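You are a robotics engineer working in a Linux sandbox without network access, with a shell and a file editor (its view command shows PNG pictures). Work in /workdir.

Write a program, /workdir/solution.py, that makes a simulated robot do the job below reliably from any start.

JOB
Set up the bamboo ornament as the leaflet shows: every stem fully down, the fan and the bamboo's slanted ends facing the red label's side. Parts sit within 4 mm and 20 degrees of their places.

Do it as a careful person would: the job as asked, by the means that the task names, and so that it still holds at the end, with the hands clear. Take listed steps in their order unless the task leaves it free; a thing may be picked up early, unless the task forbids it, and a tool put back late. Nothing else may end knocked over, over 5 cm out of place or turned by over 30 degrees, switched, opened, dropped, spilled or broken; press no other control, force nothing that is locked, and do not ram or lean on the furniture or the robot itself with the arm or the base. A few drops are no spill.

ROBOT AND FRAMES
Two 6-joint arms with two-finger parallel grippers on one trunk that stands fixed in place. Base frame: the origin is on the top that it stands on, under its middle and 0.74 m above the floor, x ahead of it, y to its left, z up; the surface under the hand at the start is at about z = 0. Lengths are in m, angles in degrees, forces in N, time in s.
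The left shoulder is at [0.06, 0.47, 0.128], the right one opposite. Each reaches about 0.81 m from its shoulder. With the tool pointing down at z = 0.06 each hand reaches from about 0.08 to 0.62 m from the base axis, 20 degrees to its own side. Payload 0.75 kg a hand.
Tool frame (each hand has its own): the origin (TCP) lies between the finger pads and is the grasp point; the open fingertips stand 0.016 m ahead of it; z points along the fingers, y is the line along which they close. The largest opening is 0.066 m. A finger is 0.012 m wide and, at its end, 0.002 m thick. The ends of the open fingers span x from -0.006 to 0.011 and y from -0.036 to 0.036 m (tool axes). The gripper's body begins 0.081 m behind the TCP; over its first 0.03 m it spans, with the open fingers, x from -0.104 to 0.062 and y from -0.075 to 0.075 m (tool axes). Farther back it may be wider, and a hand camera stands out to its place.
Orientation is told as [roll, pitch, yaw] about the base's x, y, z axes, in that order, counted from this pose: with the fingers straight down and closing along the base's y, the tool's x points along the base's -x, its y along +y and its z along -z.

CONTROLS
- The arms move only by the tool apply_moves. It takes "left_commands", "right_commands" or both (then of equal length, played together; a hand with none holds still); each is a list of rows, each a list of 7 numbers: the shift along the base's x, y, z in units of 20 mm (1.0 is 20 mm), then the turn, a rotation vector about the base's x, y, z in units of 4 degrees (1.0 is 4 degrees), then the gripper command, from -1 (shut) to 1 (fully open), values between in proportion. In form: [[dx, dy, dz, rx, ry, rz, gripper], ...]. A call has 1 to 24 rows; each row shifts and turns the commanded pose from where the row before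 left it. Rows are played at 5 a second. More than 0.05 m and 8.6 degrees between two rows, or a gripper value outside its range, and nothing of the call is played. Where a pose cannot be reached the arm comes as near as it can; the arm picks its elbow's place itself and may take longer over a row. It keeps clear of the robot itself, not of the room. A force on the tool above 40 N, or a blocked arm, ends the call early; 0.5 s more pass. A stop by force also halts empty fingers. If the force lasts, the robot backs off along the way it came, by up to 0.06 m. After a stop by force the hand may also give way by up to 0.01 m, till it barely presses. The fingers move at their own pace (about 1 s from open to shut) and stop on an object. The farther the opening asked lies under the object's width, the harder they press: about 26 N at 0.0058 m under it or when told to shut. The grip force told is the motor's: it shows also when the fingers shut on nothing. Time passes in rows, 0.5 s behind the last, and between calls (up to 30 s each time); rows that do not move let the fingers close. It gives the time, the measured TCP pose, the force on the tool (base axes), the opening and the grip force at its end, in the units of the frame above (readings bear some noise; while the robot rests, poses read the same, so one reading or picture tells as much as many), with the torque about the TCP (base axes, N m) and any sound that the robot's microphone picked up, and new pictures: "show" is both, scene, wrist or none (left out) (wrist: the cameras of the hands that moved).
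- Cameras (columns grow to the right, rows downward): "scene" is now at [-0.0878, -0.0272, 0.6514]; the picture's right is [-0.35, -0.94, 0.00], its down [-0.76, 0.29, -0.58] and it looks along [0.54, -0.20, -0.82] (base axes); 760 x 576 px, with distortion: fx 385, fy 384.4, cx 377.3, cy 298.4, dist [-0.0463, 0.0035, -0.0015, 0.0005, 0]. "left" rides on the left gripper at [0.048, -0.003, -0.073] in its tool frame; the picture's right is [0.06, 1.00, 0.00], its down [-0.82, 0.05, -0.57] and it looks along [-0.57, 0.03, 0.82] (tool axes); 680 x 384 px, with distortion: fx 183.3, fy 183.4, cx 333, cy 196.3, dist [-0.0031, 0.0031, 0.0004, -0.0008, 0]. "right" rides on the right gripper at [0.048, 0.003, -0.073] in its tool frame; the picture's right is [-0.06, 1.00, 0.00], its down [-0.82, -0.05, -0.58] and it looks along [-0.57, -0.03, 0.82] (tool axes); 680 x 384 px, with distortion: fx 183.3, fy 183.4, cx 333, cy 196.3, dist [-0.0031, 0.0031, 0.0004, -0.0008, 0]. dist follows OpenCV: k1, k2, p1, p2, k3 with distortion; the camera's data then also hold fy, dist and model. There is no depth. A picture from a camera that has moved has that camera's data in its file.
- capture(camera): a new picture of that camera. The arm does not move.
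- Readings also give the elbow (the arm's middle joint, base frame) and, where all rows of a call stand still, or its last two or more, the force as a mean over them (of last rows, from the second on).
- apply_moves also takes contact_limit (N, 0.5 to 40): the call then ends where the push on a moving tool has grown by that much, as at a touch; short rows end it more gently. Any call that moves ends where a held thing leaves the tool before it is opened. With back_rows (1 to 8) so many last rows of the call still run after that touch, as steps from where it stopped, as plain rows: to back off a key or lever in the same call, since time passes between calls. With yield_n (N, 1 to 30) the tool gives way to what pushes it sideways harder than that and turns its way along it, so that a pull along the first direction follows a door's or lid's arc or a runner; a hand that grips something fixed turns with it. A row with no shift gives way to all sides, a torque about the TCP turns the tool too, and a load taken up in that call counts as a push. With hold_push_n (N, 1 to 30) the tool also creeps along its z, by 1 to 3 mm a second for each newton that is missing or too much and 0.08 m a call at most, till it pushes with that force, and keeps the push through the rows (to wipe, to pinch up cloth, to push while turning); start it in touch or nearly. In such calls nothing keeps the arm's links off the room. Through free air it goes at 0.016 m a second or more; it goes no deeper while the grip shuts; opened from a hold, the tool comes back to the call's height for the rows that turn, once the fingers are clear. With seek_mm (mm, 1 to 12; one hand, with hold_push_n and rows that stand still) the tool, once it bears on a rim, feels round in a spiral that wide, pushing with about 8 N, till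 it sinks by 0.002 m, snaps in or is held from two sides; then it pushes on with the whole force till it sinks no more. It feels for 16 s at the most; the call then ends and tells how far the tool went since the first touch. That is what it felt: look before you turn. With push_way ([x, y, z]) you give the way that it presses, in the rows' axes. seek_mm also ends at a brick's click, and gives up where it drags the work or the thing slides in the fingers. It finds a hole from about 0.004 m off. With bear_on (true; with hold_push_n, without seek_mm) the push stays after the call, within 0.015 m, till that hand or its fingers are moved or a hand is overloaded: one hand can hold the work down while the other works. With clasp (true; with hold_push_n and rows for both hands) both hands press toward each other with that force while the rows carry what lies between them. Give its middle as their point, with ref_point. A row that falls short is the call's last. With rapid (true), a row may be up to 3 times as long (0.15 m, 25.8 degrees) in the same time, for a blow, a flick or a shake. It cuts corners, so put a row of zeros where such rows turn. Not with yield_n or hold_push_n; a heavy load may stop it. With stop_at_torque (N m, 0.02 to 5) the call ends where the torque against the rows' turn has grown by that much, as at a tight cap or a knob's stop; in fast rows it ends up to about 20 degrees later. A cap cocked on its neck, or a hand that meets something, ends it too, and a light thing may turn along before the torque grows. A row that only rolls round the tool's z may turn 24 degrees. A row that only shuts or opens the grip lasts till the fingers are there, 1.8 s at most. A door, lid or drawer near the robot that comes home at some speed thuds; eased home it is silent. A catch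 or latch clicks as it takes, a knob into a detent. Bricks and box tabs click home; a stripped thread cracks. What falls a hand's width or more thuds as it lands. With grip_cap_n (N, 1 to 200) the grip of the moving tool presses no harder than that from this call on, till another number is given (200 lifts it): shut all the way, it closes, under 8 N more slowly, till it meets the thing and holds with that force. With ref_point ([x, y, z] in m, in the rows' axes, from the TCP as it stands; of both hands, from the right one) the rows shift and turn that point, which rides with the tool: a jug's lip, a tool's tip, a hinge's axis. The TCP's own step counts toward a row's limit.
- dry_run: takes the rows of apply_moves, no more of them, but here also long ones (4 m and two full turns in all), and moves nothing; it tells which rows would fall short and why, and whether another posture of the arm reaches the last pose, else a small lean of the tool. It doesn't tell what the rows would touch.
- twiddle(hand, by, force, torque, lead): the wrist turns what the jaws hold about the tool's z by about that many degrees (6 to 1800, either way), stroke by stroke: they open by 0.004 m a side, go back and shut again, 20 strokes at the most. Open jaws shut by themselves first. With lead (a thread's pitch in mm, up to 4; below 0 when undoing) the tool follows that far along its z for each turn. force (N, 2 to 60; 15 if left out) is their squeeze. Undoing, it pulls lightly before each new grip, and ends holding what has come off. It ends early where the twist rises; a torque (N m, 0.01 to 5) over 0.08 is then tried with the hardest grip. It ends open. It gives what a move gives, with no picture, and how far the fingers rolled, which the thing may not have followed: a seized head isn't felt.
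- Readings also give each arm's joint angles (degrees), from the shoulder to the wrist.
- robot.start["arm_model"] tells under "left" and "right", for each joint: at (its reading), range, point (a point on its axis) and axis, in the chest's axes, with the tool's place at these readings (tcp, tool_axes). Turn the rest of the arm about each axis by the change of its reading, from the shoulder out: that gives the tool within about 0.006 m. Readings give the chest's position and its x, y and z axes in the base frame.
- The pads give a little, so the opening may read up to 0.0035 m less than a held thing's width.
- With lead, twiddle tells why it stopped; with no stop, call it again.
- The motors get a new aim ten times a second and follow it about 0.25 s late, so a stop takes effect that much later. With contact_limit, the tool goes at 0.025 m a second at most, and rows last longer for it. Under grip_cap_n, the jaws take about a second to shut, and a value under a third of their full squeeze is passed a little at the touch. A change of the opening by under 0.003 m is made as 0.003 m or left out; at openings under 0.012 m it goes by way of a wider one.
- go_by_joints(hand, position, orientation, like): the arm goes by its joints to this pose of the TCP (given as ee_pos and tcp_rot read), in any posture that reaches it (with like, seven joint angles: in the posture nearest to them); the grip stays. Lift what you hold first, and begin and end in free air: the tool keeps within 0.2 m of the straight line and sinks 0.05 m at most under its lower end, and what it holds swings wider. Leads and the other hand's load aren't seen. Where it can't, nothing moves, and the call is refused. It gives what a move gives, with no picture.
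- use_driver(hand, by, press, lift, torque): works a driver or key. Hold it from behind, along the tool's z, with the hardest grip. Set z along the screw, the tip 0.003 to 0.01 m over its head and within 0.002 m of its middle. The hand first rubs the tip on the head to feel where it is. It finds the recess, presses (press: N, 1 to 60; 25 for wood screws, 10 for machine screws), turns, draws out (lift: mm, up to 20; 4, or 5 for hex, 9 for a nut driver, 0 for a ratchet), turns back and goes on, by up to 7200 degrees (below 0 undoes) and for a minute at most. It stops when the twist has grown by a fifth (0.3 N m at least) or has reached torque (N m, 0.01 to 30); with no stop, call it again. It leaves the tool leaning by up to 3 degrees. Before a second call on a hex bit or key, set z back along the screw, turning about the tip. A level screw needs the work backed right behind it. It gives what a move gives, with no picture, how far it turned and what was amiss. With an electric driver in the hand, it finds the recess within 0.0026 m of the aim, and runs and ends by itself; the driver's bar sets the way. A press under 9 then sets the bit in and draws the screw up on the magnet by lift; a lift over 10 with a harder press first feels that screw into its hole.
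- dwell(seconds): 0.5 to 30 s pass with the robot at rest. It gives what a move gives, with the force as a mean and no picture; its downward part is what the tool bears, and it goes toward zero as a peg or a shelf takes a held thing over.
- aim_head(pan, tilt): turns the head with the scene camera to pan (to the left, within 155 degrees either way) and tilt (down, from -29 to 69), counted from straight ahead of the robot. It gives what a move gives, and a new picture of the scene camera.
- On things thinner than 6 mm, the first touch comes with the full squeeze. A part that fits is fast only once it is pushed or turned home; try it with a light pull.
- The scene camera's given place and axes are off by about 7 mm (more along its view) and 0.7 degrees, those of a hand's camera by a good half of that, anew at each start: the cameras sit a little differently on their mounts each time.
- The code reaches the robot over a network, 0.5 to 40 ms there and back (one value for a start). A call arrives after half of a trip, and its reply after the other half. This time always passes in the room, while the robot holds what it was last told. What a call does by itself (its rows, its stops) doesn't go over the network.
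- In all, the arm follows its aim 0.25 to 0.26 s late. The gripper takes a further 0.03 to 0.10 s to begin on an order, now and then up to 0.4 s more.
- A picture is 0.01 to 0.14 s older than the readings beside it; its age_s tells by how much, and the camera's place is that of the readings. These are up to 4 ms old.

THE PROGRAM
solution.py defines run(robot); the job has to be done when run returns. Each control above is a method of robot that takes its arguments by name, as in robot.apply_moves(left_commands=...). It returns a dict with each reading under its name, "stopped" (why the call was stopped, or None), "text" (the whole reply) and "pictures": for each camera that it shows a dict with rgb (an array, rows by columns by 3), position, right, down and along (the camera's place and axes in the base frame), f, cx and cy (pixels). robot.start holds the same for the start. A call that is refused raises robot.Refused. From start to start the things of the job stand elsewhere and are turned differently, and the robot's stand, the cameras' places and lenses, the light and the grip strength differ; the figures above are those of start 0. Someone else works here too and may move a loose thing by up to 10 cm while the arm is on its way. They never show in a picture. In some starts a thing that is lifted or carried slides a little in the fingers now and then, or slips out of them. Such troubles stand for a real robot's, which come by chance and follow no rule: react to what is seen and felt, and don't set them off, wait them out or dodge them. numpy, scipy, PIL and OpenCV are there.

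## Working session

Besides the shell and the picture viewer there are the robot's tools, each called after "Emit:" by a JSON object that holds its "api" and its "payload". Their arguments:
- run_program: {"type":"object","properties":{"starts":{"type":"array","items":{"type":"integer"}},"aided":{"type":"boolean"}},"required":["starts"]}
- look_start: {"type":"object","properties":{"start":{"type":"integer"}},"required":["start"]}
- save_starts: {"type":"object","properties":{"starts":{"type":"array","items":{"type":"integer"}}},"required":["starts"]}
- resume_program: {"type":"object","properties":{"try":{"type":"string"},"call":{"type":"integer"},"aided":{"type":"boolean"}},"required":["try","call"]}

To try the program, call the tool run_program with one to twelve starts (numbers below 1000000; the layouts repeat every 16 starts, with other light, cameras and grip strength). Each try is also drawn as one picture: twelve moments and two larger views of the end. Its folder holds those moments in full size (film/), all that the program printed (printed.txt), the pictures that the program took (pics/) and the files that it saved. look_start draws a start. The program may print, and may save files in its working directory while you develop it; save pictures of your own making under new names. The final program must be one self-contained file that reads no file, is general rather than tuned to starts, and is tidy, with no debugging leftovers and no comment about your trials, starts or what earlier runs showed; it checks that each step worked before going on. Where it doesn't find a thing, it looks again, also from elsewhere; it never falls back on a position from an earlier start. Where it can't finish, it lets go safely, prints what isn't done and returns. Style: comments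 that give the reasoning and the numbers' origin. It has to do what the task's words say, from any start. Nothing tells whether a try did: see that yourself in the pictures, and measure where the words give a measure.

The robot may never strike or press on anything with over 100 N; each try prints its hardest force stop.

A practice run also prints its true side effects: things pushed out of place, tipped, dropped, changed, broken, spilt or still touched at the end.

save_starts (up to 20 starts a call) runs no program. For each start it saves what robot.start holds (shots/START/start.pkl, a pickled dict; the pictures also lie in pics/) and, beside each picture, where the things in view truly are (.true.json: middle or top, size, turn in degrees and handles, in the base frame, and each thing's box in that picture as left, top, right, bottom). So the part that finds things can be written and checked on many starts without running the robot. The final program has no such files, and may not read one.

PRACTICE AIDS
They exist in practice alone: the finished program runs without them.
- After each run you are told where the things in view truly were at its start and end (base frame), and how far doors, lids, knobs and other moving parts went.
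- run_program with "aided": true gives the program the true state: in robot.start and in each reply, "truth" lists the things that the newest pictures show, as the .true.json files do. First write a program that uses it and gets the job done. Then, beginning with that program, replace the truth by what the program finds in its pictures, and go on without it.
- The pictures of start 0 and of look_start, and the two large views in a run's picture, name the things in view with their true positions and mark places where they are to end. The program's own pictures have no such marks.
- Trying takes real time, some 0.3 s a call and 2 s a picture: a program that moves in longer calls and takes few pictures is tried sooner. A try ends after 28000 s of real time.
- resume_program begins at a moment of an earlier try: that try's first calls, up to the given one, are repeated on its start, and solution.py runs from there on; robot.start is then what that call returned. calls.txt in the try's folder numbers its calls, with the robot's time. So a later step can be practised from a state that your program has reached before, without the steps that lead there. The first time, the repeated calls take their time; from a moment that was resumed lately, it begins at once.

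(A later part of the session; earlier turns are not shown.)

View /workdir/v/a.png

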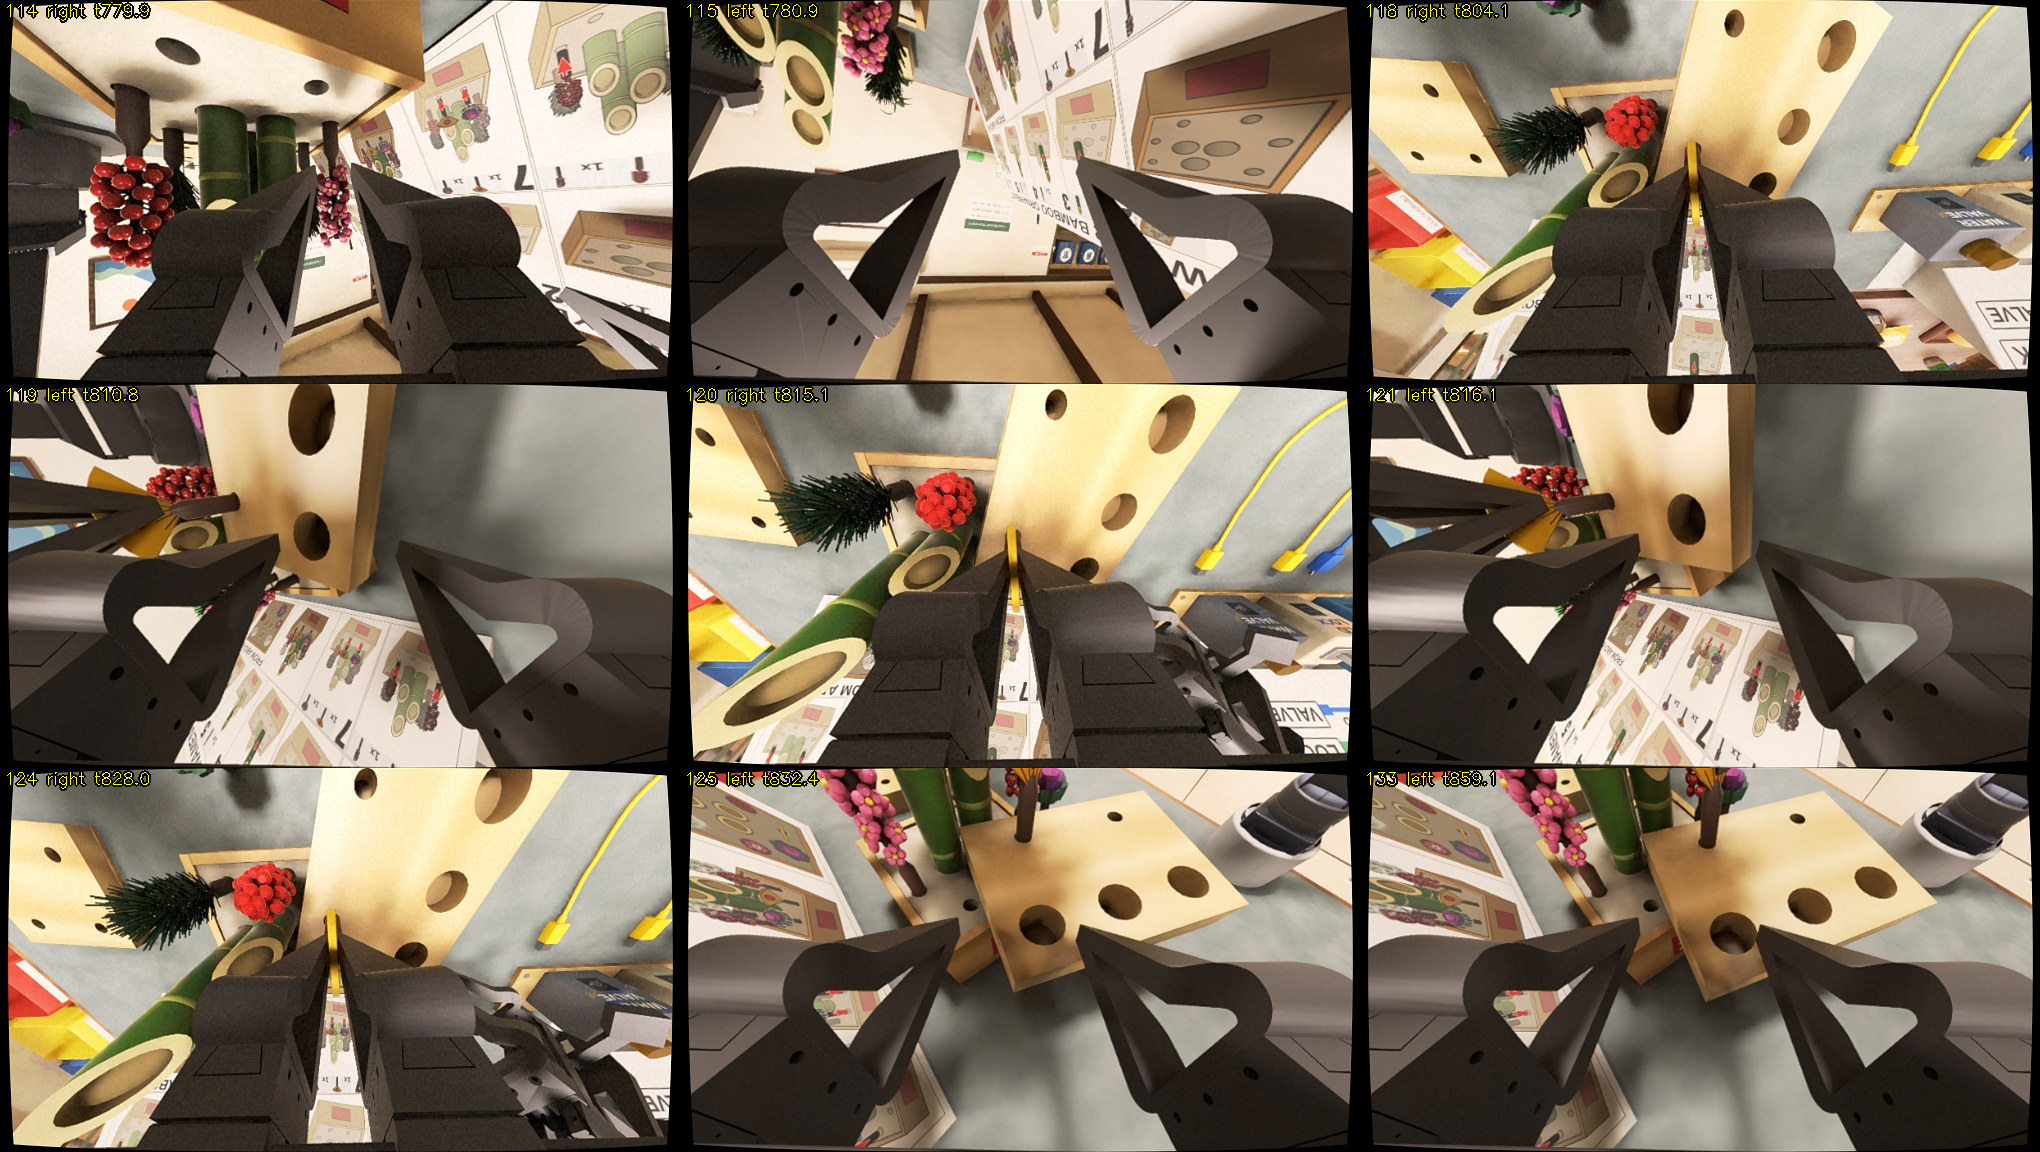

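```bash
cd /workdir && wc -l src/*.py && cat build.sh && cat src/i_job.py
```

```text
   102 src/a_head.py
   137 src/b_kin.py
    92 src/bb_looks.py
   206 src/c_parts.py
   311 src/d_arm.py
   238 src/e_view.py
   142 src/f_scene.py
   475 src/g_find.py
   262 src/h_plan.py
   459 src/i_job.py
  2424 total
#!/bin/bash
# build.sh extra files...
cd /workdir; export LC_ALL=C; cat src/*.py "$@" > solution.py
# ---------------------------------------------------------------- the job

CELLS = grid(np.arange(0.05, 0.62, 0.04), np.arange(-0.6, 0.2, 0.04), [0.03])  # the table, in spots
CLOSE, FAR = (0.11, 0.22), (0.2, 0.42)  # distances to look from


class Job:
    def __init__(self, robot):
        self.scene = Scene()
        self.arms = [Arm(robot, side, self.scene) for side in ("right", "left")]
        self.arms[0].other, self.arms[1].other = self.arms[::-1]
        self.attempt = {}  # {arm: tool pose} of the grasp or the placing that is under way

    @property
    def held(self):
        return self.arms[0].load or self.arms[1].load

    # ------------------------------------------------------------ looking

    def look_at(self, points, distances, earlier=(), weights=None, without=None, arms=None, merit=None):
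        """Takes the view of some points that adds most to earlier ones. Gives None if there is
        none. An arm that holds a part stays where it is; an idle one gets out of the way."""
        weights = np.ones(len(points)) if weights is None else weights
        choices = []
        for arm in arms or [arm for arm in self.arms if not arm.load]:
            q, cameras, gain = offers(arm, points, weights, distances, earlier,
                                      self.scene.things(without), bool(arm.other.load))
            gain *= (merit(q, cameras) if merit else 1) / (1 + 0.2 * norm((q - arm.q) * arm.LEVERS))
            choices += [(gain[n], arm, q[n]) for n in np.argsort(-gain)[:4] if gain[n] > 0]
        for _, arm, q in sorted(choices, key=lambda choice: -choice[0]):
            try:
                if not arm.other.load:
                    arm.make_room()
                return arm.travel(q, picture=True)
            except NoWay:
                continue
        return None

    def survey(self):
        """Looks the table over with both hand cameras. Most views also show the base's holes,
        from postures as different as can be, and so tell how each arm's readings are off."""
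        scene, views, sightings = self.scene, [], []
        for arm, wanted in zip(self.arms, (9, 6)):
            def merit(q, cameras):
                been = [view.reading[0] for view in views if view.arm is arm]
                novelty = np.minimum(cdist(q, been).min(1), 1.6) if been else 1
                if scene.base is None:
                    return novelty
                mouths = carry(scene.base, HOLE_MOUTHS)
                seen, directions = showing(arm.lens, arm.lens.open_area(arm.camera, arm.width),
                                           cameras, mouths, 0.27)
                return novelty * (0.1 + seen.min(1) * (directions[:, 0, 2] > 0.6))

            for _ in range(2 * wanted + 4):
                if sum(sighting[0].arm is arm for sighting in sightings) >= wanted:
                    break
                points, weights = CELLS, np.ones(len(CELLS))
                if scene.base is not None:
                    points = np.vstack([CELLS, carry(scene.base, HOLE_MOUTHS)])
                    weights = np.r_[weights, [len(CELLS) / len(HOLES) / 2] * len(HOLES)]
                view = self.look_at(points, FAR, views, weights, arms=[arm], merit=merit)
                if view:
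                    views.append(view)
                    holes = find_holes(view)
                    if holes:
                        sightings.append((view, *holes))
                        scene.base, _ = calibrate(self.arms, sightings)
        for view in views:
            view.place()
        sightings = [(view, *holes) for view in views if (holes := find_holes(view))]
        if any(sum(sighting[0].arm is arm for sighting in sightings) < 3 for arm in self.arms):
            raise Trouble("the base was not found")
        _, misfits = calibrate(self.arms, sightings)
        limit = max(1.1, np.median(misfits))
        scene.base, _ = calibrate(self.arms, [s for s, misfit in zip(sightings, misfits) if misfit <= limit])
        for arm in self.arms:
            balance(arm.lens, [view for view in views if view.arm is arm], scene.base)
        for view in views:
            view.place()
        scene.leaflet = find_leaflet(views, scene)
        self.take_stock(views)

    def take_stock(self, views):
        """Finds the lost parts in these views, and takes more of them till all are sure: close
        ones of what is doubtful, others from wherever the table has been seen least and, since
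        the fan hardly shows edge on, from new sides of the stands."""
        scene = self.scene
        # A bamboo may pass for a shorter one, and any green for needles: hence this order.
        wanted = sorted((part for part in scene.parts if part.lost),
                        key=lambda part: (part.kind is PINE, -part.kind.length))
        hints = {part: part.place for part in wanted}
        for rounds_left in range(5, -1, -1):
            doubtful = []
            for part in (part for part in wanted if part.lost):
                fit = find_part(part.kind, hints[part], views, scene)
                if fit and fit.merit > part.kind.plain * np.interp(rounds_left, [0, 4], [0.62, 0.8]):
                    part.put(fit.frame)
                elif fit and fit.merit > FAINT:
                    hints[part] = fit.frame
                    doubtful.append(axis_points(part.kind, fit.frame))
            find_stands(views, scene)
            scene.mind_the_lost()
            if not (rounds_left and scene.sought):
                break
            stands = [carry(stand.frame, stand.half * grid([-0.6, 0.6], [-0.6, 0.6], [5]))
                      for stand in scene.stands.values() if len(doubtful) < len(scene.sought) or rounds_left < 4]
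            for points, distances in [(points, CLOSE) for points in doubtful * 2 + stands] + [(CELLS, FAR)]:
                view = self.look_at(points, distances, views)
                views += [view] if view else []
        # Now that it is known what hides what, all can be measured better.
        for part in (part for part in wanted if not part.lost):
            fit = fit_standing(part.kind, part.frame, views, scene, scene.things(part))
            if borne_out(fit):
                part.put(fit.frame)

    def search(self):
        """Something is not where it was. Looks the table over anew, most of all around the last
        places of what is missing, and gives up all that the new views speak against."""
        scene, views = self.scene, []
        scene.unseen = []
        self.withdraw()
        for arm in self.arms:
            arm.set_opening(WIDEST)
        scene.mind_the_lost()
        weights = 0.2 + sum(np.exp(-(norm(CELLS - part.place[:3, 3]) / 0.13) ** 2)
                            for part in scene.parts if part.lost and part.place is not None)
        for _ in range(5):
            view = self.look_at(CELLS, (0.16, 0.34), views, weights * np.ones(len(CELLS)))
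            views += [view] if view else []
        track_base(views, scene)
        for part in scene.standing():
            part.lost = absent(part, self.fit(part, part_guess(part.kind, part.frame, 2, 2, 8), views), views, scene)
        for half, stand in list(scene.stands.items()):
            del scene.stands[half]
            guess = level_guess(stand.frame @ along(Z, -STAND_TOP / 2 * MM), 2, 2)
            if not belied(Fitter(STANDS[half], guess, views, scene.things()).locate(scene.rng)):
                scene.stands[half] = stand
        self.take_stock(views)

    def fit(self, part, guess, views, by_colour=False):
        scene = self.scene
        return Fitter(part.kind.look, guess, views, scene.things(part), scene.looks(part)).locate(scene.rng, by_colour)

    def verify(self, parts, views):
        """Measures parts in their holes. More views are taken of one that seems to be amiss."""
        scene = self.scene
        track_base(views, scene)
        for part in parts:
            hole, points = scene.hole_of(part), axis_points(part.kind, part.frame)
            guess = Guess(part.frame, part.frame, (0.7, 0.7, 4), (2, 2, 12 if part.kind.faces else 0))
            for more in (True, True, False):
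                nearest = best_views(views, points, 4)
                fit = self.fit(part, guess, nearest)
                if borne_out(fit):
                    part.put(fit.frame)
                if not more or borne_out(fit) and scene.done(hole):
                    break
                view = self.look_at(points, CLOSE, views, without=part)
                if view:
                    views.append(view)
                    track_base([view], scene)
            part.lost = absent(part, fit, nearest, scene)

    def inspect(self):
        """Goes over the whole ornament from several sides: a later part may have upset an earlier."""
        parts, views = [part for part in self.scene.parts if self.scene.hole_of(part) is not None], []
        points = np.vstack([part.point([45, part.kind.length - 15]) for part in parts])
        for _ in range(4):
            view = self.look_at(points + 25 * MM * Z, (0.15, 0.26), views)
            views += [view] if view else []
        self.verify(parts, views)

    # ------------------------------------------------------------ handling

    def pick(self, arm, part, way, azimuth):
        """Takes a part up, or out of the other hand."""
        scene, kind, giver = self.scene, part.kind, part.holder
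        grasp, width = GRASPS[kind].tools[way, azimuth], GRASPS[kind].width[way]
        self.attempt = {arm: part.frame @ grasp}
        if not giver:
            arm.make_room()
        arm.get_clear()
        arm.set_opening(width + 2 * SPARE if giver else
                        best_opening(arm, part.frame @ grasp, width, scene.obstacles(part, LOW_TABLE)))
        views = [arm.travel(posture(backed_off(part.frame @ grasp), arm.shoulder)[0], picture=True)]
        if giver:
            if not borne_out(self.measure(part, views + [giver.look()])):
                raise Trouble(f"the {kind.name} is not seen between the hands")
        else:
            fit = self.fit(part, part_guess(kind, part.frame, 2, 2, 6), views)
            if borne_out(fit):
                part.put(fit.frame)
            elif absent(part, fit, views, scene):
                part.lost = True
                raise Trouble(f"the {kind.name} is not where it was")
        tool = part.frame @ grasp
        arm.settle(backed_off(tool), (4, 3, 12))
        arm.glide(backed_off(tool, 0.4))
        arm.glide(tool)
        arm.settle(tool, (2.5, 2, 2.5))
        opening = arm.opening
        arm.set_opening(0)
        if not arm.grips(width):
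            self.let_go(arm, opening)
            if not giver:
                part.lost = True
            raise Trouble(f"the fingers did not close on the {kind.name}")
        out = way_out(part)
        part.pass_to(arm)
        # The fingers have centred it.
        part.grip[1, 3] -= carry(part.grip, GRASPS[kind].height[way] * MM * Z[None])[0, 1]
        if giver:
            self.let_go(giver, giver.width + 2 * SPARE)
        else:
            arm.lift(out)
            self.measure(part, [arm.look()])

    def let_go(self, arm, opening, picture=False):
        arm.set_opening(opening)
        if arm.load:
            arm.load.pass_to(None)
        return arm.glide(backed_off(arm.tool), picture)

    def measure(self, part, views, swing=3):
        """Finds out how a held part sits in the fingers, and gives that Fit. A pose far from the
        expected one has to fit clearly better to be believed."""
        fit = self.fit(part, grip_guess(part, 1, swing), views)
        for _ in range(3 * (fit.merit < part.kind.plain)):
            far = self.fit(part, grip_guess(part, 3, 20), views, by_colour=True)
            fit = max(fit, far._replace(merit=far.merit - 0.12), key=lambda fit: fit.merit)
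        if borne_out(fit):
            part.put(fit.frame)
        return fit

    def sight(self, part, spot, watching=False):
        """Measures a held part against the base, with its own hand's camera and with the other
        one. That looks at a spot from the side; it goes there first unless it is `watching` it."""
        scene, arm, base, grip = self.scene, part.holder, self.scene.base, part.grip
        # It should see the foot now, the stem and the head over the spot, and some of the base.
        points = np.vstack([part.point([3]), spot + np.outer([4, 13, 26, 42, 12 + part.kind.heart], Z * MM),
                            carry(base, HOLE_MOUTHS + 4 * MM * Z)])
        weights = np.r_[1, 3, 3, 1.5, 1, 1.5, [0.25] * len(HOLES)]

        def crosswise(_, cameras):
            return 1 - 0.6 * (unit(cameras[:, :3, 3] - spot) @ swing_way(part)) ** 2

        views = [arm.look(), arm.other.look()] if watching else [arm.look()]
        for stays in (watching, False, False):
            view = None if stays else self.look_at(points, CLOSE, views, weights, merit=crosswise)
            views += [view] if view else []
            track_base(views, scene)
            if np.abs(carry(scene.base, HOLE_MOUTHS) - carry(base, HOLE_MOUTHS)).max() > 10 * MM:
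                raise Trouble("the base has been moved")
            # Views that do not show the swing would only spoil what is known of it.
            fit = self.measure(part, views, 3 if any(swing_shows(part, view, scene.things()) for view in views) else 0.5)
            if borne_out(fit):
                break
        # Seen along its length, bamboo mirrors the base. Such a faint outline will do if it is
        # just where it should be.
        if fit.merit < FAINT or norm(fit.frame[:3, 3] - part.frame[:3, 3]) > 3 * MM:
            raise Unseen(f"the {part.kind.name} is not seen in the fingers")
        part.put(fit.frame)
        if norm(part.grip[:3, 3] - grip[:3, 3]) > 12 * MM:
            raise Trouble(f"the {part.kind.name} has shifted in the fingers")

    def lower(self, part, mouth, aside):
        """Lowers a part into a hole in short steps, steering its foot to a point `aside` from
        the middle. The joints give about a millimetre for a newton, so a foot that lands on the
        rim shows as steps that fall short while the force grows."""
        arm, aim, inside, owed, idle_force, mark = part.holder, mouth + aside, False, 0, -np.inf, -2.8 * MM
        for _ in range(24):
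            foot = part.point(0)
            height = foot[2] - mouth[2]
            if height < LET_GO - (HOLE_DEPTH - 2) * MM:
                return
            if height < -3 * MM and not inside:
                aim, inside = foot, True  # the hole has shown where it truly is
            miss = (aim - foot) * [1, 1, 0]
            if norm(miss) < (0.8 if inside else 0.5) * MM or -3 * MM < height < 1 * MM:
                miss[:] = 0  # on the rim, a sideways move would drag the base along
            down = 3.5 * MM if -5 * MM < height < 9 * MM else 5.5 * MM
            arm.nudge(0.8 * miss - down * Z)
            short = down - (foot[2] - part.point(0)[2])
            owed = owed + short if short > 0.4 * down else 0
            if height > 3 * MM:
                idle_force = max(idle_force, arm.force[2])  # the joints' friction
            if owed > (10 if height > 8 * MM else 6) * MM or owed > 2 * MM and arm.force[2] > idle_force + 3:
                # Eased, a foot that has only caught on its chamfer slips in; then it is worth going on.
                arm.nudge(0.6 * owed * Z)
                if part.point(0)[2] - mouth[2] > mark:
                    return
                mark, owed = part.point(0)[2] - mouth[2] - 1 * MM, 0

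    def insert(self, part, hole, turned):
        scene, arm = self.scene, part.holder

        def mouth():
            return carry(scene.base, HOLE_MOUTHS)[hole]

        def tool_at(height):
            return scene.seat(hole) @ turn(Z, turned) @ along(Z, height) @ inverse(part.grip)

        self.attempt = {arm: tool_at(LET_GO)}
        arm.make_room()
        arm.other.set_opening(WIDEST)
        # Held from the side, it swings along its own camera's line of sight, and the bamboos may
        # hide its hole from the other camera. So that one first gets to see it high above them.
        if tool_at(0)[2, 2] > -0.8 and hole > ORDER.index(MIDDLE):
            with suppress(NoWay):
                arm.travel(posture(arm.clear_of(tool_at(HOVER), 0.12), arm.shoulder)[0])
                self.sight(part, part.point(0))
            arm.make_room()
        # It arrives well clear of its neighbours, as it is not yet known just how it is held.
        arm.travel(posture(arm.clear_of(tool_at(HOVER), 10 * MM), arm.shoulder)[0])
        arm.ahead = [tool_at(HOVER), tool_at(LET_GO), backed_off(tool_at(LET_GO))]
        self.sight(part, mouth())
        arm.settle(tool_at(HOVER + 10 * MM), (3, 3, 3))
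        arm.glide(tool_at(HOVER))
        self.sight(part, mouth(), watching=True)
        # A hole takes a foot that is up to 1.8 mm off. If it does not, other views are tried, and
        # then points all round.
        for peck in range(7):
            self.lower(part, mouth(), turn(Z, peck * 90 * DEG)[:3, 0] * (1.8 * MM if peck > 2 else 0))
            self.sight(part, mouth(), watching=peck != 1)
            height = part.point(0)[2] - HOLE_FLOOR * MM
            if height < (HOLE_DEPTH - 9) * MM:
                break
            arm.lift((HOVER - height) * Z)
            arm.settle(tool_at(HOVER), (3, 3, 4))
        else:
            raise Trouble(f"the {part.kind.name} did not go into its hole")
        view = self.let_go(arm, best_opening(arm, arm.tool, arm.width + 2 * MM, scene.obstacles()), picture=True)
        arm.ahead = []
        part.put(scene.seat(hole) @ turn(Z, heading(part.frame) - heading(scene.base)))
        self.verify([part], [view, arm.other.look()])

    def hand_over(self, plan):
        part, giver = plan.part, plan.part.holder
        frame, way, azimuth = plan.meeting()
        giver.make_room()
        giver.travel(posture(frame @ inverse(part.grip), giver.shoulder)[0])
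        self.pick(giver.other, part, way, azimuth)

    def put_down(self, part):
        """Lays a held part on the table. It may roll, so it has to be looked for afterwards."""
        arm, tool = part.holder, resting_place(part)
        arm.make_room()
        arm.travel(posture(shift(HOVER * Z) @ tool, arm.shoulder)[0])
        arm.glide(tool)
        self.let_go(arm, min(arm.width + 2 * SPARE, WIDEST))
        part.lost = True

    # ------------------------------------------------------------ the whole of it

    def advance(self, hole, whim):
        """Takes the next step toward filling a hole."""
        scene, kind, self.attempt = self.scene, ORDER[hole], {}
        if self.held and self.held.kind is not kind:
            self.put_down(self.held)
        parts = [part for part in scene.parts if part.kind is kind
                 and not (scene.hole_of(part) is not None and scene.done(scene.hole_of(part)))]
        if not self.held and (scene.unsure or all(part.lost for part in parts)):
            self.search()
            return
        if self.held:
            plan = Plan(self.arms, self.held, hole, whim)
        else:
            parts = [part for part in parts if part is scene.part_in(hole)] or parts
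            plans = [Plan(self.arms, part, hole, whim) for part in parts if not part.lost]
            (cost, arm, way, azimuth), plan = min(((plan.first_grasp(), plan) for plan in plans),
                                                  key=lambda entry: entry[0][0])
            if not np.isfinite(cost):
                # Either the room kept for a lost part bars the way, or this one is misjudged.
                plan.part.lost, scene.sought = not any(part.lost for part in scene.parts), []
                raise Trouble(f"no way was found to take the {kind.name}")
            self.pick(arm, plan.part, way, azimuth)
        cost, turned = plan.seating()
        if np.isfinite(cost):
            self.insert(plan.part, hole, turned)
        else:
            self.hand_over(plan)

    def recover(self, trouble, regrasp):
        """Takes note of a part that has left the fingers, and draws a held one out of the base.
        It is laid down if it is to be grasped anew, or if it is not known how it is held."""
        print("Trying again:", trouble)
        for arm, tool in self.attempt.items():
            arm.shunned.append(posture(tool, arm.shoulder)[0])
        for arm in self.arms:
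            arm.ahead, part = [], arm.load
            if part:
                arm.call("dwell", seconds=1)  # emptied fingers take that long to shut
            if part and arm.emptied():
                part.pass_to(None)
                part.lost = True
            elif part:
                foot = carry(inverse(self.scene.base), part.point([0]))[0]
                below = HOLE_FLOOR * MM + HOVER - foot[2]
                if np.abs(foot[:2]).max() < BASE_HALF * MM and below > 0:
                    arm.lift(below * Z)
                if regrasp or isinstance(trouble, Unseen):
                    self.put_down(part)

    def fill(self, hole):
        troubles = 0
        for arm in self.arms:
            arm.shunned = []
        for _ in range(16):
            if self.scene.done(hole):
                return
            try:
                self.advance(hole, whim=min(0.7 * troubles, 3))
            except Trouble as trouble:
                troubles += 1
                try:
                    self.recover(trouble, regrasp=troubles % 3 == 0)
                except Trouble as further:
                    print("Still in trouble:", further)
        if not self.scene.done(hole):
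            raise Trouble(f"the {ORDER[hole].name} could not be set")

    def missing(self):
        return [hole for hole in range(len(HOLES)) if not self.scene.done(hole)]

    def build(self):
        self.survey()
        for _ in range(3):
            for hole in self.missing():
                self.fill(hole)
            self.inspect()
            if not self.missing():
                return

    def withdraw(self):
        for arm in self.arms:
            arm.make_room()

    def leave(self):
        """Lets go of what is still held, and takes both hands away."""
        for _ in range(3):
            with suppress(Trouble):
                if self.held:
                    self.put_down(self.held)
        for arm in self.arms:
            if arm.load:
                arm.touch_down()
                self.let_go(arm, min(arm.width + 2 * SPARE, WIDEST))
        self.withdraw()


def run(robot):
    job = Job(robot)
    for stage in job.build, job.leave:
        try:
            stage()
        except Trouble as trouble:
            print("Giving up:", trouble)
    missing = [ORDER[hole].name for hole in job.missing()]
    print("Not in place: " + ", ".join(missing) if missing else "The ornament is set up.")
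```

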